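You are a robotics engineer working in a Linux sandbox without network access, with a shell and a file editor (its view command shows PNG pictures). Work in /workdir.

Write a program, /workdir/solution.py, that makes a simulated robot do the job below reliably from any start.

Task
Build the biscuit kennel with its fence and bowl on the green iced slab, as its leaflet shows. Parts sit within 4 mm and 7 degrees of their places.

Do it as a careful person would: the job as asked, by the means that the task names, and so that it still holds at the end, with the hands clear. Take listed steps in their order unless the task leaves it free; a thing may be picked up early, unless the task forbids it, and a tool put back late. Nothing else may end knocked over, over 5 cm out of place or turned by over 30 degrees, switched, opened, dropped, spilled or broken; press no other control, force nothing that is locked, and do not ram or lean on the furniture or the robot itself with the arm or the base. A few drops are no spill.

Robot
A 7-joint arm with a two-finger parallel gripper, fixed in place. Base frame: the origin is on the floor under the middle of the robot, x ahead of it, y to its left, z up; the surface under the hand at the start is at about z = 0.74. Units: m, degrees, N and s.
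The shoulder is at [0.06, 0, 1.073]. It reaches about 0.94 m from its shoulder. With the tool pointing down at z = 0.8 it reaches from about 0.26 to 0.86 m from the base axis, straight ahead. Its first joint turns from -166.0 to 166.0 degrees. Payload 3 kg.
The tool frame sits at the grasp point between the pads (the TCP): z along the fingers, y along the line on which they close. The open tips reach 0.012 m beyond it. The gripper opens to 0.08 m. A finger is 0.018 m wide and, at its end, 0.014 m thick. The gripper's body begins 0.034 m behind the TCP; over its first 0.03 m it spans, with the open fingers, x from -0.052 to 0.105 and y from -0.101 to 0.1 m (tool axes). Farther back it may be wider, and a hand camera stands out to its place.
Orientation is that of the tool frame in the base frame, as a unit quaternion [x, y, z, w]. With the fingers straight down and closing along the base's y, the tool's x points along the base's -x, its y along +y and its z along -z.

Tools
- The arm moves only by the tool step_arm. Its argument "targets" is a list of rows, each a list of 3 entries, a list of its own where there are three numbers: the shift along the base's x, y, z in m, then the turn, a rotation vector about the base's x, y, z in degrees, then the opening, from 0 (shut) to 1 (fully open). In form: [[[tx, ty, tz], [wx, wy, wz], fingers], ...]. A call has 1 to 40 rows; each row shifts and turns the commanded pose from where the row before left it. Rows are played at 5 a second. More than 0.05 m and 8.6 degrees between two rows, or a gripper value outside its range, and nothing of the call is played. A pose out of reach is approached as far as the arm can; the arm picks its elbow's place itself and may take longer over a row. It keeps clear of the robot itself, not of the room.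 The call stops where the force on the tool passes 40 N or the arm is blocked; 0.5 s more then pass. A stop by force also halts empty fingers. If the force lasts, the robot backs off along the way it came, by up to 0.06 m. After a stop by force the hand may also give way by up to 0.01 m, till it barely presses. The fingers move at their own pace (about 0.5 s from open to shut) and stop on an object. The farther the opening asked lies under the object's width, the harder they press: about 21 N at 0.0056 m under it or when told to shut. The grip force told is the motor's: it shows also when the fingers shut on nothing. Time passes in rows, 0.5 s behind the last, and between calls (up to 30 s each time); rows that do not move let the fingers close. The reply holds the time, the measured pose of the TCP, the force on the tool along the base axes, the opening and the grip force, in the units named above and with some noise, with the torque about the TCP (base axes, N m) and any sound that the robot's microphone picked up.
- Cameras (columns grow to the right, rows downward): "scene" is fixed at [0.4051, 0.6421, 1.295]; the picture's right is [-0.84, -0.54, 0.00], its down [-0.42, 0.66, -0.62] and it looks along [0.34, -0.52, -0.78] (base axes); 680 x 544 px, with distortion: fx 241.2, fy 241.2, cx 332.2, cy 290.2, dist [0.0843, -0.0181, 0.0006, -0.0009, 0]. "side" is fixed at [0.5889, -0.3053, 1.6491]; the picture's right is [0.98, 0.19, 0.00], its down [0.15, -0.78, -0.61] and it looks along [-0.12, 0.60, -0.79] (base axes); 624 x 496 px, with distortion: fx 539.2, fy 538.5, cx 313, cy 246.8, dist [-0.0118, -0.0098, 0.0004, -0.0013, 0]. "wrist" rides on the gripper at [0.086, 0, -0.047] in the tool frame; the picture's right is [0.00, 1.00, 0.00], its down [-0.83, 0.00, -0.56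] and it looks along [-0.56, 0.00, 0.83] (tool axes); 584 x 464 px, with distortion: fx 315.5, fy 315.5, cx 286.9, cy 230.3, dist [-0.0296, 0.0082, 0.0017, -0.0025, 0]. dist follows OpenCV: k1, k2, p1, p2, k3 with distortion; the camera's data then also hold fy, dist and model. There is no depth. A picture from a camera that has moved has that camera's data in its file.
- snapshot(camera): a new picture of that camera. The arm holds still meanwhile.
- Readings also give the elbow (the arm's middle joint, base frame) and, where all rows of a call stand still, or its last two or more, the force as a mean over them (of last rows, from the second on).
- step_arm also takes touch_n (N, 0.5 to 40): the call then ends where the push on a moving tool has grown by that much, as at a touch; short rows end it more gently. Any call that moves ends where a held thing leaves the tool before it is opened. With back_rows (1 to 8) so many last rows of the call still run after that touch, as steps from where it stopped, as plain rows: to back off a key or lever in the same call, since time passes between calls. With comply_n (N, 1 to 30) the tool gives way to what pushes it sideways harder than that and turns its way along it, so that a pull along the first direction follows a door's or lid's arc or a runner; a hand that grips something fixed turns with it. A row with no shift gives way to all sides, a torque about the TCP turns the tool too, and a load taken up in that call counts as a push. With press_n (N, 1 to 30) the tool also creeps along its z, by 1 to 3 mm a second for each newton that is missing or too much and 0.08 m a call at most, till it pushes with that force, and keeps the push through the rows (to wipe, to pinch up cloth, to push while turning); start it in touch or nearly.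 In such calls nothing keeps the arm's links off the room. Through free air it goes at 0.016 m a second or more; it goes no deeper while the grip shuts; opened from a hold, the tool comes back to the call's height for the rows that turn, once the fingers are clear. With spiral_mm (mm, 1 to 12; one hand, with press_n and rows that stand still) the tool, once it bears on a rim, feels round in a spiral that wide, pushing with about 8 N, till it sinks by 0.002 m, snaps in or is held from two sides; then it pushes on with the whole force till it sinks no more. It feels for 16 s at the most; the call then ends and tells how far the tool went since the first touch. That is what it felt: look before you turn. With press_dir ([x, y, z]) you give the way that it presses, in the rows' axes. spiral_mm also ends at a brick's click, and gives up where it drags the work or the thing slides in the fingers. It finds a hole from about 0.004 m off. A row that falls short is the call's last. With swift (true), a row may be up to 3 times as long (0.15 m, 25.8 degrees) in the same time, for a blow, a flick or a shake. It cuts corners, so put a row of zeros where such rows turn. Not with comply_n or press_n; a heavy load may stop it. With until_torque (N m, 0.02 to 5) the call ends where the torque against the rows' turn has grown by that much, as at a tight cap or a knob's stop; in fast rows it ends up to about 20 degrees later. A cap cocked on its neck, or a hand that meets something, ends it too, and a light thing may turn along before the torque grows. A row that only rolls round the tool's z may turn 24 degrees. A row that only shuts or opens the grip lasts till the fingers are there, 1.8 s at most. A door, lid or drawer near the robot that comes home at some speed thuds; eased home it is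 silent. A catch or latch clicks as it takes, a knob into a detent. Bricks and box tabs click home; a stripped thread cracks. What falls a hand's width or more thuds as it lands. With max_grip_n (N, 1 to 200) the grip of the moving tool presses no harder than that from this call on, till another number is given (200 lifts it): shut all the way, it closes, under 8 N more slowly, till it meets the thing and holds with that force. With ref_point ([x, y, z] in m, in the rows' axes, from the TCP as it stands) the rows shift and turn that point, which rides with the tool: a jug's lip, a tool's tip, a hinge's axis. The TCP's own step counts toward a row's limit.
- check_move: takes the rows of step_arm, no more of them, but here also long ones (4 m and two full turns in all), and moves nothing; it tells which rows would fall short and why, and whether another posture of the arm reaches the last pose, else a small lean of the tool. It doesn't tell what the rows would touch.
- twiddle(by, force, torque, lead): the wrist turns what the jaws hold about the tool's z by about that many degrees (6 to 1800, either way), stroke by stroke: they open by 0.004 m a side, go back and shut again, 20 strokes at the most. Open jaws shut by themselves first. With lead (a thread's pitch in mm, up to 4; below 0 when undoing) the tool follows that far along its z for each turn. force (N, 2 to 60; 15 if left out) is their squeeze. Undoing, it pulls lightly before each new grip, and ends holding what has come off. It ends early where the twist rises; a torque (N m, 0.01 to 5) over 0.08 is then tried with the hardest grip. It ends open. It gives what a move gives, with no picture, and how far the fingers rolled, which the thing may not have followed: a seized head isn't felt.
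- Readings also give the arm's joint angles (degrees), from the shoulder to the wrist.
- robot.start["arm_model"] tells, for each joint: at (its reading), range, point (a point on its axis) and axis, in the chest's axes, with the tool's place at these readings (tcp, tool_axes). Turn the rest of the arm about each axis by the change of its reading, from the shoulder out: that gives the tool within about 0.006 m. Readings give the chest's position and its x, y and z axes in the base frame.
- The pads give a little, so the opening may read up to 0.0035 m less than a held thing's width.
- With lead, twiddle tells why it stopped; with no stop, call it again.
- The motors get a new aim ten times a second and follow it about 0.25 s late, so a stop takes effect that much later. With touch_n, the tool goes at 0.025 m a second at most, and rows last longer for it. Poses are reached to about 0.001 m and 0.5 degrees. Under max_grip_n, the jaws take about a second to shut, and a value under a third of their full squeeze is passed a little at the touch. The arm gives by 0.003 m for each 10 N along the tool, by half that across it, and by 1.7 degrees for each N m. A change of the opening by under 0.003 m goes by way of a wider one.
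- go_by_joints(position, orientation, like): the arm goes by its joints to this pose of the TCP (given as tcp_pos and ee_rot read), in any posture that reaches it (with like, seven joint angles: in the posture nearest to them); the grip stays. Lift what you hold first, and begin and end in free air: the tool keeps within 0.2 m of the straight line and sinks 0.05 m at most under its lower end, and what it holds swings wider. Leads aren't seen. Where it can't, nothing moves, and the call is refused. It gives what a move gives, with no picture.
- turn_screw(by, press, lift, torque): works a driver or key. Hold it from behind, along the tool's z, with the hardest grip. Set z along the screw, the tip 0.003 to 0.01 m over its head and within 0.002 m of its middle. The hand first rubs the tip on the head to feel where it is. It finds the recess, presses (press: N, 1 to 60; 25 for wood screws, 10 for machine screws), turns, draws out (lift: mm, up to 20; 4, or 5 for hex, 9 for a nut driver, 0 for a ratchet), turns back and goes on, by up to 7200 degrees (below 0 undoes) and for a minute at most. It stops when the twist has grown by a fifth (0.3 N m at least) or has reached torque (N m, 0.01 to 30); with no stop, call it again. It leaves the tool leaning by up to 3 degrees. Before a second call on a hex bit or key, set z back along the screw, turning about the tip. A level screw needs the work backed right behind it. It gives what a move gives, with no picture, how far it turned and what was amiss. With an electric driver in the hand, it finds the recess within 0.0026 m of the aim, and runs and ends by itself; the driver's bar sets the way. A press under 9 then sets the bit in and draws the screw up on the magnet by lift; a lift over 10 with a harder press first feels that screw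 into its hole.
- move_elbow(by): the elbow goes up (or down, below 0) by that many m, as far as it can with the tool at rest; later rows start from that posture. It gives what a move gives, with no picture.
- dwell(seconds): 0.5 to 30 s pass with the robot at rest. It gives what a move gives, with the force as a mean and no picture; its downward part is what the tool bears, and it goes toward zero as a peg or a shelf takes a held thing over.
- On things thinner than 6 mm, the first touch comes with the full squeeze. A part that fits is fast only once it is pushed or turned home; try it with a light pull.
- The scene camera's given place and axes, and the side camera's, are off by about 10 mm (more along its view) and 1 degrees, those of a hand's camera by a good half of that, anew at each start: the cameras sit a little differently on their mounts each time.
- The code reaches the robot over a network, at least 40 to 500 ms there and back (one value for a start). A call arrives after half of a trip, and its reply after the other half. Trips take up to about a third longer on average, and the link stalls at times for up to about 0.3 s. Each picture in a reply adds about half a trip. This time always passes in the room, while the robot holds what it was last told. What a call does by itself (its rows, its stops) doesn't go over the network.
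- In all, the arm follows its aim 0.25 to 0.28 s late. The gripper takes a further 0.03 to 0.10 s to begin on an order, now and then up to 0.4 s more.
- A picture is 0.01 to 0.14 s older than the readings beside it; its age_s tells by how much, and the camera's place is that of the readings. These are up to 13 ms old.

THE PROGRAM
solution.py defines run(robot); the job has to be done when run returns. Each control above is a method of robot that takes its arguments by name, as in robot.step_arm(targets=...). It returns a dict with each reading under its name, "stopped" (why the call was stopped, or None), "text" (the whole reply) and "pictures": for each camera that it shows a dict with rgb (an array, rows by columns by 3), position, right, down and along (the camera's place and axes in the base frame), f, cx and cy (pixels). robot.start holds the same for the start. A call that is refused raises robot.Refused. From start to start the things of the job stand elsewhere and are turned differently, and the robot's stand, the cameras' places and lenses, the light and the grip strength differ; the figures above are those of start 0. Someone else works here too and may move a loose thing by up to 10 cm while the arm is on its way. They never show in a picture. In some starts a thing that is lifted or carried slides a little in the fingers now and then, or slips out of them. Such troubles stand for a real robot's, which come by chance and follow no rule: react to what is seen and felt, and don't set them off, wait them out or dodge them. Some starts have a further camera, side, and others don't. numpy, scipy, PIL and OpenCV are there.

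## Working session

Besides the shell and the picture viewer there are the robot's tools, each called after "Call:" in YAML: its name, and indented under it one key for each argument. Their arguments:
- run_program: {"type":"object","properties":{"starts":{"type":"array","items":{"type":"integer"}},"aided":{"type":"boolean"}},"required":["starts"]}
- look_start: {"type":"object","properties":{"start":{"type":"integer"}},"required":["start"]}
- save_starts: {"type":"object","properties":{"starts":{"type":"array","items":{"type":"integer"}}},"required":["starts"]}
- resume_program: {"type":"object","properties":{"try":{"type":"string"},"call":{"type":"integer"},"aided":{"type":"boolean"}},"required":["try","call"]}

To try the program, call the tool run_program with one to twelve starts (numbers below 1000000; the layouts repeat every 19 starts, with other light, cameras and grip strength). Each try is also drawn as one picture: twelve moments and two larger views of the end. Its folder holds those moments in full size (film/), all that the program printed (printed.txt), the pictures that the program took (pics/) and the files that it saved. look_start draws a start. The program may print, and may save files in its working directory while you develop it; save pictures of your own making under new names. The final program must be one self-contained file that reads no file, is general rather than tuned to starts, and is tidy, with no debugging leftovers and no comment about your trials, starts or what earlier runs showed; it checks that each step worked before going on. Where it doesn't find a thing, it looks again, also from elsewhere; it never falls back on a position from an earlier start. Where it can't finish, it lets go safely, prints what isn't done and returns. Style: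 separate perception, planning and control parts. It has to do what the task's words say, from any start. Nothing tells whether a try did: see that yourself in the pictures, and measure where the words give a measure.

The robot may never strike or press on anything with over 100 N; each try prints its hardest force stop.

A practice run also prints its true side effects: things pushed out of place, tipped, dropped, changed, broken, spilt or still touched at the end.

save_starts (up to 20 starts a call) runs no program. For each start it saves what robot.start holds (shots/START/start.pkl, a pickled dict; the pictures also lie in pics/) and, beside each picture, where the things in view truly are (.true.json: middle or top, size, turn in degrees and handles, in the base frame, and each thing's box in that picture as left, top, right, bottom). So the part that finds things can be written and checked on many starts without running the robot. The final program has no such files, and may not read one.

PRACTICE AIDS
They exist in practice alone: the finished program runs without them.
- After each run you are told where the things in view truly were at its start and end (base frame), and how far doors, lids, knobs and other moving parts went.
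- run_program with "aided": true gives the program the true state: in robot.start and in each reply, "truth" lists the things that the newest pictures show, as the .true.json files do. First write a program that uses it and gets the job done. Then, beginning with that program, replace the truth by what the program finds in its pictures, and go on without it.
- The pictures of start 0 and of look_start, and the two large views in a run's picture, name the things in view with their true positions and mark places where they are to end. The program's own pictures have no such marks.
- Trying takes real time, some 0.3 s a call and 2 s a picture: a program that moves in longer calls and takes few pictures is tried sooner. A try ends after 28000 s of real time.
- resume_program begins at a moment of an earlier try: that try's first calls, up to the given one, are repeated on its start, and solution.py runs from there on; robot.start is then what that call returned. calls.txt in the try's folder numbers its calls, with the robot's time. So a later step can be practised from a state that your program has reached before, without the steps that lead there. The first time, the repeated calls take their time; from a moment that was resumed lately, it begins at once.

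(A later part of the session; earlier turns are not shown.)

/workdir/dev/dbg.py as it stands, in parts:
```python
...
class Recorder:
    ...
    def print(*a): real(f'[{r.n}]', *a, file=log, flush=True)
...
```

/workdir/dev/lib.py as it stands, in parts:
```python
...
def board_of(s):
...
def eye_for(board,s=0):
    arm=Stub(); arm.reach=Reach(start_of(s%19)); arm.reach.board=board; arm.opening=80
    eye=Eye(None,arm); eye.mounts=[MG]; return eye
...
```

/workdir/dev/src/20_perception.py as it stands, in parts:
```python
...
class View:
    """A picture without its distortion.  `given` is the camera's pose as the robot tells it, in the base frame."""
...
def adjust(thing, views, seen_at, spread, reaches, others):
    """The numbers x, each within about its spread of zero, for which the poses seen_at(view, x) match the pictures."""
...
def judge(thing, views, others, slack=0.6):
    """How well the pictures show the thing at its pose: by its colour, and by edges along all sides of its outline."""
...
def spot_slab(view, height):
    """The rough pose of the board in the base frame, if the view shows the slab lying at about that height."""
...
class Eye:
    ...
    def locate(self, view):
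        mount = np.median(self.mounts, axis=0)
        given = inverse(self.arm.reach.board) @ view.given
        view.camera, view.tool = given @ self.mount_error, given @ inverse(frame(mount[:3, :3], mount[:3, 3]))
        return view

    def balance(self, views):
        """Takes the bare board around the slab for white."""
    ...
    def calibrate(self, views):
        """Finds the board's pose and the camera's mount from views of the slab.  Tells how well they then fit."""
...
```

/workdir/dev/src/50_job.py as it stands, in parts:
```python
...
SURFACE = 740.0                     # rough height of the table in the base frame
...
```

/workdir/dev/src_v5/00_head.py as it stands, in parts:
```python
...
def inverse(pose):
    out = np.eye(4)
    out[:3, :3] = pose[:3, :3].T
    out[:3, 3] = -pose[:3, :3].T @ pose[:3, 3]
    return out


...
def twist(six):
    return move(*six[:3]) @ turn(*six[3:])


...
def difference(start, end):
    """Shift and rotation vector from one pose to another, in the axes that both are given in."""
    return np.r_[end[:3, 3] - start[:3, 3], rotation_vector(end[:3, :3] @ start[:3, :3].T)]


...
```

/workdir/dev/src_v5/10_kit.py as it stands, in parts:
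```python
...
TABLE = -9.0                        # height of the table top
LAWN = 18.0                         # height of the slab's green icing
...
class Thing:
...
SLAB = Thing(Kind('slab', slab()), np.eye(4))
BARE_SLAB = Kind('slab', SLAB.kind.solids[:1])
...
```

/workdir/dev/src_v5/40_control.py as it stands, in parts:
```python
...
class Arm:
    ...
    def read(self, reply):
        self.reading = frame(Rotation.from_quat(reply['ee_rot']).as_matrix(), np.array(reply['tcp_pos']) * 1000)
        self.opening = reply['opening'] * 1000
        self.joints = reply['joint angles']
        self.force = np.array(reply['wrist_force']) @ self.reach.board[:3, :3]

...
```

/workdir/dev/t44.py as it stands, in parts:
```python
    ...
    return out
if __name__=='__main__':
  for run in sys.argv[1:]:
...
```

```bash
cd /workdir/dev; cat src/40_control.py src/50_job.py
```

```text
# ======================================================================================================================
# Control
# ======================================================================================================================

GIVE = 0.5                          # by how many mm the arm yields to each newton from below


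class Arm:
    """Moves the tool through poses in the board frame, and keeps track of the pose that the robot was last told."""

    def __init__(self, robot, reach):
        self.robot, self.reach = robot, reach
        self.read(robot.start)
        self.told, self.grip = self.reading, self.opening

    def read(self, reply):
        self.reading = frame(Rotation.from_quat(reply['ee_rot']).as_matrix(), np.array(reply['tcp_pos']) * 1000)
        self.opening = reply['opening'] * 1000
        self.joints = reply['joint angles']
        self.force = np.array(reply['wrist_force']) @ self.reach.board[:3, :3]

    @property
    def pose(self):
        return inverse(self.reach.board) @ self.reading

    @property
    def aim(self):
        return inverse(self.reach.board) @ self.told

    def send(self, rows, **options):
        """Plays rows of a shift and a turn each, in the base frame.  Returns why the robot stopped early, if it did."""
        share = float(np.clip(self.grip / 80, 0, 1))
        targets = [[(row[:3] / 1000).round(4).tolist(), row[3:].tolist(), share] for row in rows]
        try:
            reply = self.robot.step_arm(targets=targets, **options)
        except self.robot.Refused as refusal:
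            raise Trouble(f'a move was refused ({refusal})') from None
        self.read(reply)
        return reply['stopped'] or ''

    def play(self, poses, touch=None):
        """Goes through the poses, one to a row.  With a touch force it stops at a touch, and tells if it did."""
        for first in range(0, len(poses), 40):
            told, rows = self.told, []
            for pose in poses[first:first + 40]:
                rows.append(difference(told, self.reach.board @ pose).round(1))
                told = frame(turn(*rows[-1][3:])[:3, :3] @ told[:3, :3], told[:3, 3] + rows[-1][:3])
            stop, self.told = self.send(rows, **({'touch_n': touch} if touch else {})), told
            if touch and 'as was asked' in stop:
                self.told = self.reading
                return True
            error = difference(self.told, self.reading)
            if stop or length(error[:3]) > 12 or length(error[3:]) > 6:
                self.told = self.reading
                raise Trouble(stop or 'the arm fell short')
        return False

    def creep(self, end, step, touch=None):
        """Goes straight to a pose at an even pace."""
        start, change = self.aim, difference(self.aim, end)
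        count = int(np.ceil(max(length(change[:3]) / step, length(change[3:]) / 4, 1)))
        return self.play([frame(turn(*change[3:] * n / count)[:3, :3] @ start[:3, :3],
                                start[:3, 3] + change[:3] * n / count) for n in range(1, count + 1)], touch)

    def feel(self, end, step=4.0):
        """Goes straight to a pose through what should be free air, ready to stop if it is not."""
        if self.creep(end, step, touch=5):
            raise Trouble('something is in the way')

    def settle(self, pose):
        """Goes to a pose nearby, and takes out the error that the readings show there."""
        for _ in range(4):
            self.feel(pose, 3)
            error = difference(self.told, self.reading)
            self.told = frame(turn(*error[3:] / 2)[:3, :3] @ self.told[:3, :3], self.told[:3, 3] + error[:3] / 2)
            if length(error[:3]) < 0.7 and length(error[3:]) < 0.5:
                break

    def press(self, force):
        """Presses down while giving way to the sides, so that a chamfer can lead a part in, and then eases off."""
        stop = self.send(np.zeros((18, 6)), press_n=force, press_dir=[0, 0, -1], comply_n=1)
        self.told = self.reading if stop else move(z=-GIVE * self.force[2]) @ self.reading
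        if stop:
            raise Trouble(stop)
        self.play([self.pose])

    def raise_elbow(self):
        """Brings the elbow back to the top, where the planner takes it to be, once it has swung aside."""
        if abs(self.joints[2]) > 25:
            with suppress(self.robot.Refused):
                self.read(self.robot.move_elbow(by=0.2))

    def untangle(self):
        """Takes the arm up and back to the posture that it began in, if it has wound itself into another."""
        if abs(self.joints[4]) < 110 and abs(self.joints[2]) < 70:
            return
        for _ in range(12):
            with suppress(Trouble):
                self.rise(max(self.aim[2, 3], 280), 20)
                break
        start = self.robot.start
        if self.pose[2, 3] > 220:
            with suppress(self.robot.Refused):
                self.read(self.robot.go_by_joints(position=start['tcp_pos'], orientation=start['ee_rot'],
                                                  like=start['joint angles']))
                self.told = self.reading

    def rise(self, height, step=5.0, touch=None):
        """Goes straight up or down to a height of the tool."""
        return self.creep(self.reach.drawn_in(move(z=height - self.aim[2, 3]) @ self.aim, 2), step, touch)

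    def back_off(self):
        self.creep(self.reach.drawn_in(self.aim @ move(z=-30), 3), 5)

    def set_fingers(self, opening):
        self.grip = opening
        self.play([self.aim] * 2)


# ======================================================================================================================
# The job
# ======================================================================================================================

SURFACE = 740.0                     # rough height of the table in the base frame
# Looks, each as the point looked at, the heading and the lean of the tool, and its height.
SLAB_LOOKS = [((-40, 50), 135, 20, 150), ((-30, 55), 180, -12, 165), ((40, 55), 180, 18, 150),
              ((60, 45), 90, -18, 170), ((-20, 45), 45, 0, 150), ((30, 55), 0, 18, 150)]
TABLE_LOOKS = [((330, 80), 10, 0, 165), ((320, 40), 75, -5, 165), ((300, -100), 50, -5, 160),
               ((190, -120), 0, -10, 150), ((50, -120), 0, -12, 150), ((-90, -120), 10, -12, 150),
               ((-230, -135), 15, -8, 160), ((-240, -10), 0, 0, 180), ((-230, 75), 20, 0, 190),
               ((-310, -120), 90, -5, 150), ((-280, 115), 180, 0, 185), ((-290, 20), 180, 0, 180),
               ((-300, -65), 180, -5, 170), ((-320, -150), 170, -8, 165), ((-150, -120), 170, -12, 150),
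               ((0, -120), 170, -12, 150), ((150, -110), 150, -10, 150)]
# Shifts to try where a part does not go in: along the camera's line of sight, where it is least sure, and across it.
NUDGES = [(0, 0), (0, 0), (-2.5, 0), (2.5, 0), (0, 2.5), (0, -2.5), (0, 0), (-3, 2.5), (3, -2.5), (-3, -2.5), (3, 2.5),
          (-5, 0), (5, 0)]
LOOKING_HEIGHT = 170
TRIES = 24                          # moves to spend on one seat; a search counts as several


class Scout:
    """Takes the hand about to look, and keeps track of where the parts are."""

    def __init__(self, robot, arm, planner, seats):
        self.robot, self.arm, self.planner, self.seats = robot, arm, planner, seats
        self.reach, self.eye = arm.reach, Eye(robot, arm)
        self.things = []
        self.held = None            # the thing in the fingers, with its pose in the tool frame
        self.unseen = 0             # how many parts the last search over the whole table did not find
        self.misses = 0             # how many close looks in a row have not found their part
        self.sweeps = itertools.cycle(((30, -15), (-25, 0), (12, 15), (-10, -10)))

    @property
    def missing(self):
        return len(self.seats) - len(self.things) - bool(self.held)

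    def travel(self, tool):
        opening = max(self.arm.opening, self.arm.grip)
        self.arm.play(self.planner.route(self.arm.aim, tool, Obstacles(self.things), opening, self.held,
                                         22 if self.held else 36))
        if far_apart(self.arm.aim, tool, 1, 1):
            self.arm.feel(tool)

    def look_at(self, spot, heading, lean, height):
        target = np.r_[spot, ground(*spot)]
        self.travel(self.planner.viewpoint(target, heading, lean, height, Obstacles(self.things)))
        self.arm.raise_elbow()
        return self.eye.look()

    def find_slab(self):
        """Sets the board frame roughly, from the first pictures or else from a sweep over the table."""
        lawn = SURFACE - TABLE + LAWN
        for picture in self.robot.start['pictures'].values():
            if (board := spot_slab(View(picture), lawn)) is not None:
                self.reach.board = board
                return
        for sweep in (0, 35, 70, -35, -70):
            place = apply(turn(z=sweep + bearing(self.robot.start['tcp_pos'])), (520, 0, SURFACE + 330))
            self.arm.play(self.planner.line(self.arm.aim, pointing(place, bearing(place))))
            for view in (self.eye.look(), View(self.robot.snapshot(camera='scene')['pictures']['scene'])):
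                if (board := spot_slab(view, lawn)) is not None:
                    self.reach.board = board
                    return
        raise Trouble('the green slab is nowhere to be seen')

    def look_over_slab(self):
        """Measures the slab's place and the camera's mount, and returns the views that it took for that."""
        self.find_slab()
        for extra in (0, 30, 60):
            view = self.look_at(LAWN_MIDDLE, 90, 0, 260 + extra)
            if (board := spot_slab(view, self.reach.board[2, 3] + LAWN)) is not None:
                self.reach.board = board
            views = [self.look_at(spot, heading, lean, height + extra) for spot, heading, lean, height in SLAB_LOOKS]
            self.eye.balance(views)
            if self.eye.calibrate(views) > 0.6:
                return views
        raise Trouble('the slab could not be measured')

    def look_over_table(self, sweep=0, extra=0):
        return [self.look_at(spot, np.clip(heading + sweep, -15, 195), lean, height + extra)
                for spot, heading, lean, height in TABLE_LOOKS]

    def look_around(self, spot):
        if self.arm.aim[2, 3] < LOOKING_HEIGHT:
            self.arm.rise(LOOKING_HEIGHT, 15)
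        headings = sorted((0, 60, 120, 180), reverse=abs(wrap(split_turn(self.arm.aim)[0] - 180)) < 90)
        return [self.look_at(spot, heading, -10, LOOKING_HEIGHT) for heading in headings]

    def follow_slab(self, views):
        """The slab slides easily.  What is on it goes with it, and the other things stay behind."""
        if any(off_slab(*view.tool[:2, 3]) < (60 if len(views) < 3 else 110) for view in views):
            held = [Thing(self.held.kind, views[-1].tool @ self.held.pose)] if self.held else []
            shift = self.eye.follow_slab(views, self.things + held)
            for thing in self.things:
                if off_slab(*thing.middle[:2]) > 0:
                    thing.pose = inverse(shift) @ thing.pose

    def review(self, views):
        """Brings what is known about the parts into line with the views."""
        self.follow_slab(views)
        self.things = Stocktaking(views, self.seats).take(self.things)
        self.unseen = min(self.unseen, self.missing)
        if DEBUG: print('   review', self.missing, [show(t) for t in self.things if t.quality < SURE])

    def take_stock(self):
        """Measures the slab, and finds the parts."""
        views = self.look_over_slab() + self.look_over_table()
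        self.eye.calibrate(views)
        self.review(views)
        if self.missing:
            self.review(views + self.look_over_table(*next(self.sweeps)))
        self.unseen = self.missing

    def search(self, *spots, everywhere=False):
        """Looks around the spots, and then all over the table if a part has gone missing."""
        views = [view for spot in spots for view in self.look_around(spot)]
        self.review(views)
        if self.missing > (0 if everywhere else self.unseen):
            self.review(views + self.look_over_table(*next(self.sweeps)) + self.look_around(KENNEL[:2, 3])
                        + self.look_around(BOWL_RING))
            self.unseen = self.missing

    def examine(self, thing, lookouts, spread):
        """Measures a thing from two poses.  The less a part has shown itself before, the less is asked of the views."""
        views, others, least = [], [BOARD, SLAB] + without(self.things, thing), FOUND / (1 + self.misses)
        self.misses += 1
        for tool, share in zip(lookouts, (0.5, 1)):
            if far_apart(self.arm.aim, tool, 1, 1):
                self.arm.feel(tool)
            views.append(self.eye.look())
            self.follow_slab(views)
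            seen = settled(refine(thing, views, others, spread))
            if DEBUG: print('     examine', show(seen), np.round(thing.off(seen.pose), 1))
            if min(seen.quality, judge(seen, views[-1:], others, slack=1.2)) < share * least:
                raise Trouble(f'the {thing.kind.name} is not where it was')
        thing.pose, thing.quality, self.misses = seen.pose, seen.quality, 0

    def regard_held(self):
        """Measures how the part lies in the fingers."""
        view = self.eye.look()
        self.follow_slab([view])
        seen = refine_held(self.held, view, [BOARD, SLAB] + self.things)
        if DEBUG: print('     held', difference(self.held.pose, seen.pose), round(seen.quality, 2))
        if seen.quality > FOUND:
            self.held = seen


class Builder:
    """Moves the parts to their seats one by one, and puts right what goes wrong on the way."""

    def __init__(self, robot):
        self.reach, self.seats = Reach(robot.start), leaflet()
        self.arm, self.planner = Arm(robot, self.reach), Planner(self.reach)
        self.scout = Scout(robot, self.arm, self.planner, self.seats)
        self.hold = None            # the last one that the fingers took
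        self.tries = Counter()      # spent on each seat

    def empty_seats(self):
        return [seat for seat in self.seats if not any(map(seat.takes, self.scout.things))]

    def carried(self):
        """The held part as it is in the room."""
        return Thing(self.scout.held.kind, self.arm.pose @ self.scout.held.pose)

    def gripping(self):
        return abs(self.arm.opening - (self.hold.width - 1)) < 2.5 + self.hold.width / 25

    def check_grip(self):
        if not self.gripping():
            raise Trouble(f'the {self.scout.held.kind.name} does not sit in the fingers')

    # ---- Handling one part

    def approach(self, plan):
        """Looks closely at the part, and tells whether the plan still holds."""
        arm, thing = self.arm, plan.thing
        tool = thing.pose @ plan.pick
        lookouts = self.planner.lookouts(tool, plan.opening, Obstacles(self.scout.things))
        arm.grip = plan.opening
        self.scout.travel(lookouts[0])
        arm.raise_elbow()
        self.scout.examine(thing, lookouts, (4, 4, 2, 3, 3, 4))
        return not far_apart(tool, thing.pose @ plan.pick, 5, 8) and not (plan.seat and plan.seat.takes(thing))

    def grasp(self, plan):
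        arm, thing = self.arm, plan.thing
        tool, self.hold = thing.pose @ plan.pick, plan.hold
        arm.settle(self.reach.drawn_in(tool @ move(z=-30), 3))
        if arm.creep(tool, 3, touch=4):
            if DEBUG: print('     touched', difference(tool, arm.pose))
            if far_apart(tool, arm.pose, 2.5, 3):
                raise Trouble(f'the fingers touched something on their way to the {thing.kind.name}')
            arm.creep(arm.aim @ move(z=-0.5), 1)
        arm.set_fingers(0)
        if DEBUG: print('     gripped', arm.opening, arm.force, difference(tool, arm.pose))
        if not self.gripping():
            raise Trouble(f'the fingers have not closed on the {thing.kind.name}')
        self.scout.things.remove(thing)
        self.scout.held = Thing(thing.kind, inverse(arm.pose) @ tool @ inverse(plan.hold.pose))

    def lift(self):
        """Lifts the held part a little.  One that sticks is worked loose by twisting it, or else left where it is."""
        arm, start = self.arm, self.arm.aim
        for _ in range(3):
            if not arm.rise(start[2, 3] + 20, 3, touch=5):
                return
            angle = self.planner.wiggle(self.carried(), arm.aim, arm.opening, self.scout.things)
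            if DEBUG: print('     stuck', angle, arm.force, difference(start, arm.pose))
            for way in (1, -1, -1, 1) * 2:
                stroke = move(z=float(arm.force[2] > -5)) @ turn(z=way * angle)
                arm.creep(about(self.carried().middle, stroke) @ arm.aim, 1)
        arm.rise(start[2, 3], 1.5, touch=3)
        raise Trouble(f'the {self.let_go().kind.name} is stuck')

    def carry(self, place, places):
        """Brings the held part over a place, or over a better one if it has slid in the fingers.  Returns that."""
        scout = self.scout
        for _ in range(3):
            before = scout.held.pose
            scout.travel(self.reach.drawn_in(move(z=scout.held.kind.entry + 12) @ place @ inverse(before), 3))
            self.check_grip()
            scout.regard_held()
            if not far_apart(before, scout.held.pose, 4, 5):
                return place
            if (place := self.planner.place_for(scout.held, self.hold, places, scout.things)) is None:
                break
        raise Trouble(f'the {scout.held.kind.name} has slid too far in the fingers')

    def insert(self, place, drop):
        """Lowers the held part into its seat.  Where it stays on a rim, it is tried a little to the side."""
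        arm, kind = self.arm, self.scout.held.kind
        for nudge in NUDGES:
            tool, height = place @ inverse(self.scout.held.pose), kind.entry
            tool = move(*apply(turn(z=split_turn(tool)[0]), (*nudge, 0))) @ tool
            arm.settle(move(z=height) @ tool)
            arm.rise(tool[2, 3] - (0 if drop else 4), 1.5, touch=3.5)
            for presses in range(4):
                self.check_grip()
                before, (*aside, height) = height, difference(tool, arm.pose)[:3]
                if DEBUG: print('     touch', nudge, round(height, 1), difference(tool, arm.pose), arm.force)
                if height < (3.8 if presses else 1.8):
                    return
                if not kind.snug or height > before - 1.2 or length(aside) > 4:
                    break
                arm.press(6)
            arm.rise(tool[2, 3] + kind.entry, 3)
            self.scout.regard_held()
        raise Trouble(f'the {kind.name} does not go in')

    def set_down(self, place):
        """Lowers the held part onto a free place until it touches."""
        tool = place @ inverse(self.scout.held.pose)
        self.arm.settle(move(z=14) @ tool)
        self.arm.rise(tool[2, 3] - 6, 1.5, touch=3)

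    def let_go(self):
        """Opens the fingers and draws them back.  Returns the part, which is then among the things in the room."""
        thing, self.scout.held = self.carried(), None
        self.scout.things.append(thing)
        self.arm.set_fingers(self.hold.leaving)
        self.arm.back_off()
        return thing

    def deliver(self, plan):
        """Brings the held part to its place, and measures where it has ended."""
        self.lift()
        self.planner.drags = 0
        place, drop = self.carry(plan.place, plan.places), plan.seat.drop if plan.seat else 0
        if plan.seat:
            self.insert(place, drop)
        else:
            self.set_down(place)
        tool = self.arm.aim
        thing = self.let_go()
        thing.pose = move(z=-drop) @ place
        lookouts = self.planner.lookouts(tool, self.arm.grip, Obstacles(self.scout.things))
        self.scout.examine(thing, lookouts[::-1], (2, 2, 1, 2, 2, 2))
        if DEBUG and plan.seat: print('   seated', np.round(thing.off(plan.seat.pose), 1))
        if plan.seat and not plan.seat.takes(thing):
            raise Trouble(f'the {thing.kind.name} does not sit as it should')

    def draw_out(self, plan):
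        """Presses the shut fingers lightly on a thing, drags it along its path, and looks where it has got to."""
        arm, thing = self.arm, plan.thing
        tool, motions = thing.pose @ plan.pick, [pose @ inverse(plan.path[0]) for pose in plan.path]
        arm.settle(move(z=6) @ tool @ move(z=-6))
        arm.feel(move(z=5) @ tool)
        if arm.rise(tool[2, 3] - 4, 1.5, touch=2):
            pressed = move(z=-4 * GIVE) @ arm.aim
            if DEBUG: print('     pressing', difference(tool, arm.pose), arm.force)
            arm.play([motion @ pressed for motion in motions], touch=12)
            if DEBUG: print('     dragged', difference(motions[-1] @ pressed, arm.pose), arm.force)
            thing.pose = motions[-1] @ thing.pose
        arm.rise(tool[2, 3] + 4, 2)
        arm.back_off()
        arm.grip = 80
        self.scout.search(thing.middle[:2])

    def free_hand(self):
        """Sets down what the fingers hold, at a free place if there is one, and draws them back."""
        arm, scout = self.arm, self.scout
        if scout.held and arm.opening > 2:
            with suppress(Trouble):
                self.lift()
                for stand in scout.held.kind.stands:
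                    places = self.planner.parking(self.carried(), stand, scout.things)
                    if (place := self.planner.place_for(scout.held, self.hold, places, scout.things)) is not None:
                        self.set_down(self.carry(place, places))
                        break
        if scout.held and arm.opening > 2:
            with suppress(Trouble):
                arm.rise(TABLE, 2, touch=2)
            self.let_go()
        else:
            scout.held = None
            if arm.grip == 0:
                arm.set_fingers(min(arm.opening + LEAVING_PLAY, 80))
            arm.back_off()

    # ---- The whole job

    def work_on(self, seat):
        """Makes one move toward filling the seat."""
        scout = self.scout
        if not spare_parts(seat, self.seats, scout.things):
            self.tries[seat] += 3
            scout.search(seat.pose[:2, 3], everywhere=True)
            return
        plan = self.planner.next_transfer(seat, self.seats, scout.things)
        if plan is None:
            self.tries[seat] += 1
            self.planner.failures.clear()
            scout.search(*(part.middle[:2] for part in spare_parts(seat, self.seats, scout.things)))
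            return
        if DEBUG and isinstance(plan, Drag): print(f'{seat.name}: DRAG {show(plan.thing)} by {difference(plan.path[0], plan.path[-1])} h {split_turn(plan.thing.pose @ plan.pick)}')
        if DEBUG and not isinstance(plan, Drag): print(f'{seat.name}: {plan.thing.kind.name} {"to seat" if plan.seat else "PARK " + show(Thing(seat.kind, plan.place))} cost {plan.cost:.1f} from {plan.thing.middle} w {plan.hold.width}', *(f'h {split_turn(T)[0]:.0f} lean {length(split_turn(T)[1]):.0f} post {np.round(self.reach.posture(T))}' for T in (plan.thing.pose @ plan.pick, plan.place @ plan.hold.pose)))
        try:
            if not self.approach(plan):
                return
            if isinstance(plan, Drag):
                self.draw_out(plan)
                return
            self.grasp(plan)
        except Trouble:
            self.planner.failures.append(plan.thing.pose @ plan.pick)
            raise
        self.deliver(plan)

    def recover(self):
        """Frees the hand after a step has gone wrong, and looks at what has happened."""
        spots = [self.arm.pose[:2, 3]]
        self.arm.untangle()
        self.free_hand()
        if length(self.arm.pose[:2, 3] - spots[0]) > 80:
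            spots.insert(0, self.arm.pose[:2, 3])
        self.scout.search(*spots)

    def build(self):
        """Fills the seats in the leaflet's order, until a last look finds them all filled or one of them won't be."""
        self.scout.take_stock()
        upset = inspected = False
        while max(self.tries.values(), default=0) < TRIES:
            seat = next(iter(self.empty_seats()), None)
            self.tries[seat] += 1
            try:
                if upset:
                    self.recover()
                elif seat:
                    self.work_on(seat)
                elif inspected:
                    return
                else:
                    self.scout.search(BOWL_RING, KENNEL[:2, 3])
                upset, inspected = False, not seat and not upset
            except Trouble as trouble:
                print(f'Setback: {trouble}.')
                upset = True

    def withdraw(self):
        """Leaves the hand empty and well over the work."""
        with suppress(Trouble):
            if self.scout.held or self.arm.grip == 0:
                self.free_hand()
        with suppress(Trouble):
            if self.scout.things:
                self.arm.rise(max(self.arm.aim[2, 3], 260), 15)


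def run(robot):
    builder = Builder(robot)
    try:
        builder.build()
    except Trouble as trouble:
        print(f'Giving up: {trouble}.')
    finally:
        builder.withdraw()
    empty = [seat.name for seat in builder.empty_seats()]
    print(f'Not done: {", ".join(empty)}.' if empty else 'The kennel, its bowl and its fence are built.')
```

```bash
cd /workdir/dev; cat cl.py; echo ------; cat t71.py; echo ------; cat lib.py; echo -----; cat build.sh; cat ed.py; cat chk.py; ls ../runs/021_start205 ../runs/021_start205/pics | head -50
```

```text
from lib import *
def clean_run(d,s):
    snaps=[int(l.split()[0]) for l in open(f'/workdir/runs/{d}/calls.txt') if 'snapshot' in l]
    files=sorted(glob.glob(f'/workdir/runs/{d}/pics/*_wrist.png'),key=lambda f:int(f.split('/')[-1].split('_')[0]))[1:]; F=dict(zip(snaps,files))
    def pic(n):
        p=json.load(open(F[n][:-3]+'json')); p['rgb']=cv2.imread(F[n])[:,:,::-1].copy(); return p
    eye=eye_for(board_of(s),s); f=f'/workdir/dev/cal_{d}.pkl'
    if os.path.exists(f): eye.arm.reach.board,eye.mount_error,eye.white=pickle.load(open(f,'rb'))
    else:
        vs=[eye.locate(View(pic(n),80)) for n in snaps[1:24]]; eye.balance(vs[:6]); vs=[eye.locate(View(pic(n),80,eye.white)) for n in snaps[1:24]]
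        print(eye.calibrate(vs[:6]),eye.calibrate(vs)); pickle.dump((eye.arm.reach.board,eye.mount_error,eye.white),open(f,'wb'))
    return eye,lambda n,op: eye.locate(View(pic(n),op,eye.white))
------
from cl import *
S=leaflet()
eye,V=clean_run('021_start205',205)
ns=[int(l.split()[0]) for l in open('/workdir/runs/021_start205/calls.txt') if 'snapshot' in l][:24]
print([(n,round(judge(SLAB,[V(n,80)],[]),2)) for n in ns], difference(np.eye(4),eye.mount_error), difference(board_of(205),eye.arm.reach.board),eye.white)
sheet([overlay(V(n,80),[SLAB],[],2,False)[:,:] for n in (ns[3],ns[11])],2)
------
import glob,pickle,time,sys
for f in sorted(glob.glob('/workdir/dev/src/[0-9]*.py')): exec(compile(open(f).read(),f,'exec'))
np.set_printoptions(suppress=True,precision=2,linewidth=200)
MG=frame(np.array([[0,-.8269,-.5624],[1,0,0],[0,-.5624,.8269]]),(85.8,0,-47.6))
def old(f,opening=80,white=(1.03,1,.95)):
    he=np.load('/workdir/dev/he0.npy'); F=move(529.2,319.7,749.1)@turn(z=-45)
    d=pickle.load(open(f,'rb')); v=View(d['pictures']['wrist'],d.get('opening',opening/1000)*1000,white)
    v.camera=inverse(F)@v.given@twist(he); v.tool=inverse(F)@v.given@inverse(MG); return v
def V0(n): return old(f'/workdir/runs/002_start0/{n}.pkl' if n[0]=='v' else f'/workdir/runs/003_start0/{n}.pkl' if n[0]=='w' else f'/workdir/runs/007_start0/{n}.pkl')
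def bgr(v,s=1): return cv2.resize((v.rgb[:,:,::-1].clip(0,1)*255).astype(np.uint8),None,fx=s,fy=s,interpolation=cv2.INTER_CUBIC)
def sheet(ims,nc,out='/workdir/dev/a.png'):
    ims=list(ims); h=max(i.shape[0] for i in ims); w=max(i.shape[1] for i in ims)
    ims=[np.pad(i,((0,h-i.shape[0]),(0,w-i.shape[1]),(0,0))) for i in ims]
    while len(ims)%nc: ims.append(np.zeros_like(ims[0]))
    cv2.imwrite(out,np.vstack([np.hstack(ims[i:i+nc]) for i in range(0,len(ims),nc)]))
PAL=dict(white=(110,110,110),lawn=(0,120,0),cocoa=(120,40,40),biscuit=(0,140,255),carob=(255,0,0),pink=(255,150,255),red=(0,0,255),mint=(255,255,0))
def classes(v):
    im=np.zeros(v.rgb.shape,np.uint8)
    for c,col in PAL.items(): im[v.shade(c,v.camera[2,3]*1.15 if v.camera is not None else 300)>127]=col
    im[(v.shade('cocoa')>127)&(v.shade('biscuit')>127)&(v.shade('carob')<128)]=(0,70,130)
    return im
def overlay(v,things,others=(),s=3,crop=True,reach=2):
    im=bgr(v,s); P=[]
    for t in things:
        pose=inverse(v.camera)@t.pose; e=find_edges(v,t,pose,reach,[o for o in others if o is not t]); m=misfit(v,e,pose); p=v.project(apply(pose,e.points)); P.append(p)
        for q,w,r in zip(p,e.weights,m):
            cv2.circle(im,tuple(np.round(((q+.5)*s-.5)*16).astype(int)),int(16*max(1,s/2.5)),(0,255,255) if w>.1 and abs(r)<1.2 else (255,0,255) if w>.1 else (255,80,0),-1,cv2.LINE_AA,4)
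    P=np.vstack(P) if P else np.zeros((0,2))
    if crop and len(P):
        a=np.maximum(P.min(0)-15,0).astype(int)*s; b=(P.max(0)+15).astype(int)*s; im=im[a[1]:b[1],a[0]:b[0]]
    return im[::-1,::-1]
def show(t): 
    z=t.pose[:3,2]; return f"{t.kind.name:13s} at {t.pose[:3,3].round(1)} yaw {bearing(t.pose[:3,0]):.1f} z {z.round(3)} q {t.quality:.2f}"
import json
ORG={}
def board_of(s):
    s%=19
    if s not in ORG:
        for c in ('scene','wrist'):
            g=[t for t in json.load(open(f'/workdir/shots/{s}/pics/000_{c}.true.json'))['things'] if t['name'].startswith('closed')]
            if g: break
        o=np.array(g[0]['centre'][:2])*1000-turn(z=-45)[:2,:2]@[-270,115]; o0=np.array([529.2,319.7]); o=o0+np.round((o-o0)/35.355)*35.355
        ORG[s]=move(o[0],o[1],749.1)@turn(z=-45)
    return ORG[s]
NAMES={'closed':CLOSED_GABLE,'doorway':DOORWAY_GABLE,'wall':WALL,'roof':ROOF,'stick':STICK,'bowl':BOWL,'post':POST,'rail':RAIL}
def from_truth(truth,F):
    out=[]
    for t in truth:
        k=[v for n,v in NAMES.items() if n in t['name']]
        if not k: continue
        k=k[0]; p=apply(inverse(F),np.array(t['centre'])*1000); y=t['yaw']+45
        R=turn(z=y-90)@ON_SIDE if k is STICK else turn(z=y)
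        th=Thing(k,move(*p)@R@move(*-k.middle)); th.tilt=t['tilt']; out.append(th)
    return out
def layout(s):
    th={}
    for f in glob.glob(f'/workdir/shots/{s}/pics/*.true.json'):
        for t in json.load(open(f))['things']: th[(t['name'],tuple(t['centre']))]=t
    return from_truth(th.values(),board_of(s))
def start_of(s): return pickle.load(open(f'/workdir/shots/{s}/start.pkl','rb'))
KINDS={k.name:k for k in NAMES.values()}
def records(run):
    out=[]
    with open(f'/workdir/runs/{run}/rec.pkl','rb') as f:
        while True:
            try: out.append(pickle.load(f))
            except EOFError: return out
def shots_of(rec): return [e for e in rec if e['call']=='snapshot' and 'wrist' in e['reply']['pictures']]
def view_of(e,cal=None):
    cal=cal or e
    v=View(e['reply']['pictures']['wrist'],e['opening'],cal['white']); g=inverse(cal['board'])@v.given
    v.camera=g@cal['mount_error']; v.tool=g@inverse(MG); v.e=e; return v
class Stub: pass
def eye_for(board,s=0):
    arm=Stub(); arm.reach=Reach(start_of(s%19)); arm.reach.board=board; arm.opening=80
    eye=Eye(None,arm); eye.mounts=[MG]; return eye
S8=[21,23,26,27,28,29,30,31,33,35,36,37]
import os
def cal_views(s,run='008'):
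    sh=[]
    for e in stream(f'{run}_start{s}'):
        if e['call']=='snapshot': sh.append(e)
        if len(sh)==(17 if run=='008' else 24): break
    vs=[view_of(e,sh[-1]) for e in sh]; f=f'/workdir/dev/cal_{run}_{s}.pkl'
    eye=eye_for(sh[-1]['board'],s); eye.mount_error=sh[-1]['mount_error']
    if os.path.exists(f): eye.arm.reach.board,eye.mount_error=pickle.load(open(f,'rb'))
    for v in vs: eye.locate(v)
    if not os.path.exists(f):
        eye.calibrate(vs); pickle.dump((eye.arm.reach.board,eye.mount_error),open(f,'wb'))
    th={}
    for e in sh:
        for t in e['reply']['truth']: th[(t['name'],tuple(t['centre']))]=t
    return vs,from_truth(th.values(),eye.arm.reach.board)
def compare(found,truth):
    out=''; used=set()
    for t in truth:
        c=[f for f in found if f.kind is t.kind and length(f.middle-t.middle)<15]
        if not c: out+=f' MISS {t.kind.name}{t.middle.round()}'
        else:
            f=c[0]; used.add(f); d=length(f.middle-t.middle); a=abs(angle_between(f.pose[:3,2],t.pose[:3,2])); a=min(a,180-a)
            if d>2 or a>5 or f.quality<.6: out+=f' [{t.kind.name} d{d:.1f} a{a:.0f} q{f.quality:.2f}]'
    for f in found:
        if f not in used: out+=f' FALSE {f.kind.name}{f.middle.round()} q{f.quality:.2f}'
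    return out
def stream(run):
    with open(f'/workdir/runs/{run}/rec.pkl','rb') as f:
        while True:
            try: yield pickle.load(f)
            except EOFError: return
def scene_of(e): return [BOARD,SLAB]+[Thing(KINDS[n],p) for n,p,_ in e['things']]
def truth_near(e,t):
    c=[x for x in from_truth(e['reply'].get('truth',[]),e['board']) if x.kind is t.kind]
    return min(c,key=lambda x:length(x.middle-t.middle)) if c else None
-----
#!/bin/bash
cd /workdir; cat dev/src/[0-9]*.py "$@" > solution.py; python -c "import ast;ast.parse(open('/workdir/solution.py').read())"; wc -l solution.py
def sub(f,a,b,n=1):
    f='/workdir/dev/src/'+f; s=open(f).read(); assert s.count(a)>=1,(f,a); open(f,'w').write(s.replace(a,b) if n==0 else s.replace(a,b,n))
def between(f,a,b,new):
    f='/workdir/dev/src/'+f; s=open(f).read(); i=s.index(a); j=s.index(b,i) if b else len(s); open(f,'w').write(s[:i]+new+s[j:])
H,K,P,L,C,J='00_head.py','10_kit.py','20_perception.py','30_planning.py','40_control.py','50_job.py'
import sys,numpy as np
# line: start slabx slaby slabyaw | 14 x,y pairs (mm)
REL=dict(g1=[(-50,45)],g2=[(-50,-35)],w=[(-10,5),(-90,5)],r=[(-50-35.2,5),(-50+35.2,5)],s=[(-50,5)],p=[(32,-68),(112,-68),(112,-20),(112,60)],rl=[(112,20),(72,-68)],b=[(64,18)])
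order='g1 g2 w w r r s p p p p rl rl b'.split()
for l in sys.stdin:
    v=list(map(float,l.split()))
    if not v: continue
    P=np.reshape(v[4:],(-1,2))-v[1:3]; best=None
    for yaw in v[3]+np.linspace(-.5,.5,11):
        a=np.radians(yaw); Q=P@np.array([[np.cos(a),-np.sin(a)],[np.sin(a),np.cos(a)]])
        d=np.array([np.linalg.norm(np.array(REL[k])-q,axis=1).min() for k,q in zip(order,Q)])
        if best is None or d[7:11].sum()<best[7:11].sum(): best=d
    print(int(v[0]),'max %.1f'%best.max(),order[best.argmax()],best.round(1))
../runs/021_start205:
calls.txt
film
film.png
pics
printed.txt
solution.py

../runs/021_start205/pics:
000_scene.json
000_scene.png
000_side.json
000_side.png
000_wrist.json
000_wrist.png
002_wrist.json
002_wrist.png
005_wrist.json
005_wrist.png
007_wrist.json
007_wrist.png
010_wrist.json
010_wrist.png
013_wrist.json
013_wrist.png
015_wrist.json
015_wrist.png
018_wrist.json
018_wrist.png
022_wrist.json
022_wrist.png
024_wrist.json
024_wrist.png
027_wrist.json
027_wrist.png
029_wrist.json
029_wrist.png
032_wrist.json
032_wrist.png
034_wrist.json
034_wrist.png
037_wrist.json
037_wrist.png
039_wrist.json
039_wrist.png
042_wrist.json
042_wrist.png
044_wrist.json
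044_wrist.png
049_wrist.json
```

```bash
cd /workdir/dev; cat > t72.py <<'EOF'
from lib import *
def load(d,s):
    files=sorted(glob.glob(f'/workdir/runs/{d}/pics/*_wrist.png'),key=lambda f:int(f.split('/')[-1].split('_')[0]))[1:]
    def pic(f):
        p=json.load(open(f[:-3]+'json')); p['rgb']=cv2.imread(f)[:,:,::-1].copy(); return p
    pics=[pic(f) for f in files[:24]]
    eye=eye_for(board_of(s),s)
    lawn=SURFACE-TABLE+LAWN
    eye.arm.reach.board=spot_slab(View(pics[0]),lawn)
    vs=[eye.locate(View(p,80)) for p in pics[1:7]]; eye.balance(vs)
    q=eye.calibrate(vs)
    vs+=[eye.locate(View(p,80,eye.white)) for p in pics[7:]]
    return eye,vs,q
def cal(eye,views,passes):
    def seen_at(view, x):
        return inverse(view.camera @ twist(x[6:])) @ twist(x[:6])
    spread = (20, 20, 20, 0.01, 0.01, 5) + (8, 8, 10, 1, 1, 1)
    for kind, reaches in passes:
        x = adjust(Thing(kind, np.eye(4)), views, seen_at, spread, reaches, [])
        eye.arm.reach.board = eye.arm.reach.board @ twist(x[:6])
        eye.mount_error = eye.mount_error @ twist(x[6:])
        for view in views: eye.locate(view)
if __name__=='__main__':
  for s in map(int,sys.argv[1:]):
    eye,vs,q=load(f'021_start{s}',s)
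    st=eye.arm.reach.board,eye.mount_error
    def rep(n): print(s,n,'q6 %.2f q23 %.2f'%(judge(SLAB,vs[:6],[]),judge(SLAB,vs,[])),difference(board_of(s),eye.arm.reach.board),difference(np.eye(4),eye.mount_error),flush=True)
    rep('first ')
    for n,p in (('both  ',((BARE_SLAB, (30, 15, 8, 4)), (SLAB.kind, (5, 3, 2, 1.5, 1.5)))),('fine  ',((SLAB.kind, (3, 2, 1.5, 1.5)),))):
        eye.arm.reach.board,eye.mount_error=st
        for v in vs: eye.locate(v)
        cal(eye,vs,p); rep(n)
EOF
(python t72.py 200 201 202 203 204 205 > /tmp/a.txt &  python t72.py 206 207 208 209 210 211 > /tmp/b.txt; wait); cat /tmp/a.txt /tmp/b.txt
```

```text
200 first  q6 0.94 q23 0.92 [-0.5   0.14 -0.41  0.    0.    0.12] [-2.58  3.21 11.32  0.43  0.   -0.03]
200 both   q6 0.92 q23 0.95 [-0.41  0.17 -0.23  0.    0.    0.07] [-2.39  2.63 11.01  0.21 -0.05  0.  ]
200 fine   q6 0.92 q23 0.95 [-0.41  0.17 -0.2   0.    0.    0.07] [-2.4   2.68 10.97  0.22 -0.04  0.01]
201 first  q6 1.04 q23 0.95 [-0.4  -0.15  0.32  0.    0.    0.05] [ 2.11  3.38  6.62  0.14 -0.24 -0.37]
201 both   q6 1.02 q23 0.96 [-0.41 -0.12  0.24  0.   -0.    0.05] [ 2.17  2.85  6.4  -0.03 -0.25 -0.37]
201 fine   q6 1.02 q23 0.96 [-0.41 -0.12  0.24  0.   -0.    0.05] [ 2.19  2.85  6.4  -0.03 -0.25 -0.37]
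202 first  q6 1.09 q23 1.02 [-0.54  0.25 -0.12  0.    0.   -0.15] [ 5.68 -0.   14.28  0.31 -0.27 -0.04]
202 both   q6 1.07 q23 1.02 [-0.41  0.03  0.26  0.   -0.   -0.01] [ 5.8  -0.26 13.49  0.2  -0.28 -0.16]
202 fine   q6 1.06 q23 1.02 [-0.41  0.03  0.26  0.   -0.   -0.01] [ 5.8  -0.26 13.48  0.2  -0.28 -0.16]
203 first  q6 1.02 q23 0.91 [-0.37  0.5  -0.28  0.    0.    0.2 ] [ 2.97 -2.94  8.01  0.16  0.29 -0.37]
203 both   q6 1.01 q23 0.94 [-0.45  0.63  0.19  0.    0.    0.1 ] [ 2.85 -3.16  7.35  0.02  0.31 -0.26]
203 fine   q6 1.01 q23 0.94 [-0.46  0.63  0.2   0.    0.    0.1 ] [ 2.83 -3.13  7.33  0.03  0.31 -0.26]
204 first  q6 1.06 q23 0.95 [-0.43 -0.62  0.07 -0.   -0.   -0.03] [ 2.78 -0.48 -1.25 -0.58  0.83  0.24]
204 both   q6 1.05 q23 0.97 [-0.32 -0.63 -0.36 -0.   -0.    0.  ] [ 3.43  0.25 -0.72 -0.35  0.69  0.16]
204 fine   q6 1.05 q23 0.97 [-0.32 -0.63 -0.34 -0.   -0.    0.  ] [ 3.4   0.26 -0.71 -0.34  0.7   0.16]
205 first  q6 0.98 q23 0.93 [-0.23 -0.19  0.04  0.   -0.    0.04] [-2.92 -5.51  3.25  0.02  0.3   0.24]
205 both   q6 0.96 q23 0.92 [-0.3   0.02  0.93  0.    0.   -0.06] [-2.72 -5.94  2.59 -0.19  0.28  0.28]
205 fine   q6 0.96 q23 0.92 [-0.3   0.02  0.92  0.    0.   -0.06] [-2.72 -5.93  2.59 -0.19  0.28  0.28]
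206 first  q6 1.07 q23 0.97 [-0.39  0.21  0.13 -0.   -0.    0.04] [ 0.94  1.99  2.83 -0.15  0.09  0.25]
206 both   q6 1.06 q23 0.98 [-0.43  0.09  0.41  0.   -0.    0.02] [ 1.45  2.31  2.44 -0.08 -0.03  0.24]
206 fine   q6 1.07 q23 0.99 [-0.43  0.1   0.4   0.   -0.    0.02] [ 1.43  2.3   2.45 -0.08 -0.03  0.24]
207 first  q6 1.06 q23 0.97 [-0.23 -0.26  0.42  0.    0.   -0.07] [ 1.35  0.09 -1.11 -0.2   0.22  0.24]
207 both   q6 1.04 q23 0.98 [-0.16 -0.27  0.21  0.   -0.    0.03] [ 1.17 -0.25 -1.03 -0.28  0.3   0.15]
207 fine   q6 1.04 q23 0.98 [-0.16 -0.27  0.22 -0.   -0.    0.03] [ 1.16 -0.25 -1.04 -0.28  0.3   0.15]
208 first  q6 1.02 q23 0.93 [-1.04 -0.15  0.06  0.    0.    0.04] [ 0.39  4.12  9.03 -0.02 -0.28 -0.32]
208 both   q6 0.99 q23 0.95 [-1.05 -0.13  0.04  0.    0.    0.08] [-0.02  3.77  8.6  -0.16 -0.18 -0.28]
208 fine   q6 0.98 q23 0.93 [-1.06 -0.14  0.03  0.    0.    0.09] [-0.02  3.81  8.58 -0.15 -0.18 -0.28]
209 first  q6 1.05 q23 0.99 [ 0.04  0.1   0.13  0.    0.   -0.04] [ 2.84 -2.02 17.54  0.37 -0.53 -0.42]
209 both   q6 1.04 q23 0.98 [ 0.12  0.1   0.13  0.   -0.    0.01] [ 2.86 -2.44 17.49  0.25 -0.54 -0.47]
209 fine   q6 1.04 q23 0.98 [ 0.12  0.1   0.13  0.   -0.    0.01] [ 2.86 -2.43 17.48  0.25 -0.54 -0.46]
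210 first  q6 1.07 q23 0.95 [-0.93  0.05 -0.31  0.    0.    0.08] [-1.1   2.31  5.32  0.14  0.42 -0.26]
210 both   q6 1.02 q23 0.99 [-0.9   0.1   0.19  0.    0.    0.08] [-1.56  1.52  4.39 -0.17  0.54 -0.2 ]
210 fine   q6 1.03 q23 0.99 [-0.9   0.1   0.18  0.    0.    0.08] [-1.57  1.53  4.4  -0.17  0.54 -0.2 ]
211 first  q6 0.98 q23 0.95 [-0.79 -0.43  0.1   0.    0.    0.03] [ 1.83 -2.39 -9.68  0.39 -0.36  0.32]
211 both   q6 0.99 q23 0.95 [-0.72 -0.34  0.24 -0.   -0.    0.05] [ 2.06 -2.85 -9.76  0.25 -0.41  0.29]
211 fine   q6 0.98 q23 0.95 [-0.72 -0.35  0.21 -0.   -0.    0.05] [ 2.04 -2.82 -9.75  0.26 -0.41  0.28]
```

```bash
cd /workdir/dev; python - <<'EOF'
s=open('cl.py').read()
s=s.replace("print(eye.calibrate(vs[:6]),eye.calibrate(vs));","print(eye.calibrate(vs[:6]),eye.calibrate([eye.locate(v) for v in vs]));")
open('cl.py','w').write(s)
EOF
rm cal_021_*.pkl; for t in t66 t67 t68 t69 t70; do echo "--- $t"; cat $t.py; done; cat ../runs/021_start205/printed.txt; sed -n 50,110p ../runs/021_start205/calls.txt | cut -c1-200
```

```text
--- t66
from lib import *
out=[]
for run in sys.argv[2:]:
    for e in stream(run):
        if e['call']=='snapshot' and 'regard_held' in e['tag'] and 'carry' in e['tag']: out.append((run,e))
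pickle.dump(out,open(sys.argv[1],'wb')); print(len(out))
--- t67
from lib import *
R={}
for run,e in pickle.load(open('held22.pkl','rb')):
    v=view_of(e); held=Thing(KINDS[e['held'][0]],e['held'][1]); others=scene_of(e); tr=truth_near(e,Thing(held.kind,v.tool@held.pose))
    spread = 3 if held.kind is STICK else 0.4, 1, 1.5, 0.7, 1.5, 2 if held.kind is ROOF else 0.7
    row=[]; t0=time.time()
    for z in (-18,-12,-9,-6,-3,0,3,6,9,12,18):
        t=refine(Thing(held.kind,v.tool@move(z=z)@held.pose),[v],others,spread,(5,3,3,2,1.5,1),v.tool,slack=1.2); row.append('%3.0f/%3.0f'%((tr.middle-t.middle)[2] if tr else 99,100*t.quality))
    R.setdefault(held.kind.name,[]).append(' '.join(row)+' true slide %.1f'%((Thing(held.kind,v.tool@held.pose).middle-tr.middle)[2] if tr else 99))
print(time.time()-t0)
for k,r in R.items(): print(k); print('\n'.join(r[:8]))
--- t68
from cl import *
R={}; rng=np.random.default_rng(1); t0=time.time()
for run,e in pickle.load(open('held22.pkl','rb')):
    v=view_of(e); held=Thing(KINDS[e['held'][0]],e['held'][1]); others=scene_of(e); tr=truth_near(e,Thing(held.kind,v.tool@held.pose))
    row=[]; top={WALL:21,ROOF:12,STICK:6,BOWL:9,POST:21,RAIL:8}.get(held.kind,24)
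    for z,tip in [(0,0)]+[(z,0) for z in np.linspace(0,top,6)[1:]-rng.uniform(0,top/5)]+[(rng.uniform(0,top/2),rng.uniform(-25,25))]:
        r=refine_held(Thing(held.kind,inverse(move(z=z)@turn(y=tip))@held.pose),v,others); d=difference(held.pose,r.pose)
        row.append(((tr.middle-Thing(r.kind,v.tool@r.pose).middle)[2],d[4]))
    R.setdefault(held.kind.name,[]).append(row)
print(time.time()-t0)
for k,r in R.items(): r=np.array(r); print(k,'z rms',np.sqrt((r[...,0]**2).mean(0)).round(1),'max',abs(r[...,0]).max(0).round(1),'tip max',abs(r[...,1]).max(0).round())
S=leaflet()
for d,s,k,hold,op,ns in (('021_start210',210,3,pointing((0,0,52),0),7.3,(108,128,137,248)),('021_start208',208,7,pointing((0,0,17.5),0,8)@move(z=-2.5),30.5,(232,238,246,356,396))):
    eye,V=clean_run(d,s); others=[BOARD,SLAB]+[Thing(q.kind,q.pose) for q in S[:k]]
    for n in ns:
        v=V(n,op); held=Thing(S[k].kind,inverse(hold)); r=refine_held(held,v,others); print(n,difference(held.pose,r.pose).round(1),round(r.quality,2))
--- t69
from cl import *
d=sys.argv[1]; s=int(d.split('start')[1]); eye,V=clean_run(d,s)
L=[l.split() for l in open(f'/workdir/runs/{d}/calls.txt')]; cur=np.eye(4); prev=0
for l in L:
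    if l[-1]=='snapshot' and int(l[0])>50:
        n=int(l[0]); v=V(n,20)
        if off_slab(*v.tool[:2,3])<60:
            t=refine(Thing(SLAB.kind,cur),[v],[],(5,5,.01,.01,.01,3),(8,6,4,2,1.5))
            if t.quality>.6 and far_apart(cur@move(0,55),t.pose@move(0,55),1.2,.6): cur=t.pose; print(prev,n,v.tool[:3,3].round(),difference(move(0,55),cur@move(0,55)).round(1),round(t.quality,2))
        prev=n
--- t70
from cl import *
S=leaflet()
eye,V=clean_run('021_start205',205)
for k,hold,op,ns in ((1,pointing((0,0,81),0),7.3,(84,90,98,107,113,126)),(2,pointing((0,0,52),0),7.3,(174,182))):
    others=[BOARD,SLAB]+[Thing(q.kind,q.pose) for q in S[:k]]
    for n in ns:
        v=V(n,op); held=Thing(S[k].kind,inverse(hold)); r=refine_held(held,v,others); th=others[2:]+[Thing(r.kind,v.tool@r.pose)]
        t=refine(SLAB,[v],th,(5,5,.01,.01,.01,3),(12,8,6,4,2,1.5))
        print(n,difference(held.pose,r.pose).round(1),round(r.quality,2),'slab',difference(move(0,55),t.pose@move(0,55)).round(1),round(t.quality,2))
Setback: stopped in row 22: the held thing left the tool; the commanded pose is now the measured one.
The kennel, its bowl and its fence are built.
50 94.0 s snapshot
51 109.5 s step_arm
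52 109.8 s snapshot
53 114.7 s step_arm
54 115.1 s snapshot
55 117.4 s step_arm
56 118.5 s step_arm
57 119.6 s step_arm
58 120.6 s step_arm
59 123.7 s step_arm
60 125.2 s step_arm
61 127.5 s step_arm
62 132.8 s step_arm
63 134.8 s step_arm
64 135.2 s snapshot
65 137.1 s step_arm
66 140.9 s step_arm
67 142.3 s step_arm
68 144.4 s step_arm
69 146.1 s step_arm
70 146.5 s snapshot
71 151.5 s step_arm
72 151.9 s snapshot
73 155.9 s step_arm
74 156.2 s snapshot
75 161.1 s step_arm
76 161.5 s snapshot
77 163.6 s step_arm
78 164.7 s step_arm
79 167.6 s step_arm
80 169.0 s step_arm
81 171.3 s step_arm
82 176.6 s step_arm
83 178.7 s step_arm
84 179.0 s snapshot
85 181.7 s step_arm
86 184.0 s step_arm
87 188.5 s step_arm
88 189.5 s step_arm
89 190.8 s step_arm
90 191.1 s snapshot
91 192.5 s step_arm
92 193.7 s step_arm
93 194.8 s step_arm
94 197.0 s step_arm
95 201.5 s step_arm
96 202.5 s step_arm
97 204.0 s step_arm
98 204.4 s snapshot
99 206.9 s step_arm
100 207.9 s step_arm
101 209.0 s step_arm
102 210.0 s step_arm
103 211.9 s step_arm
104 216.4 s step_arm
105 217.4 s step_arm
106 218.7 s step_arm
107 219.0 s snapshot
108 220.6 s step_arm
109 222.7 s step_arm
110 227.2 s step_arm
```

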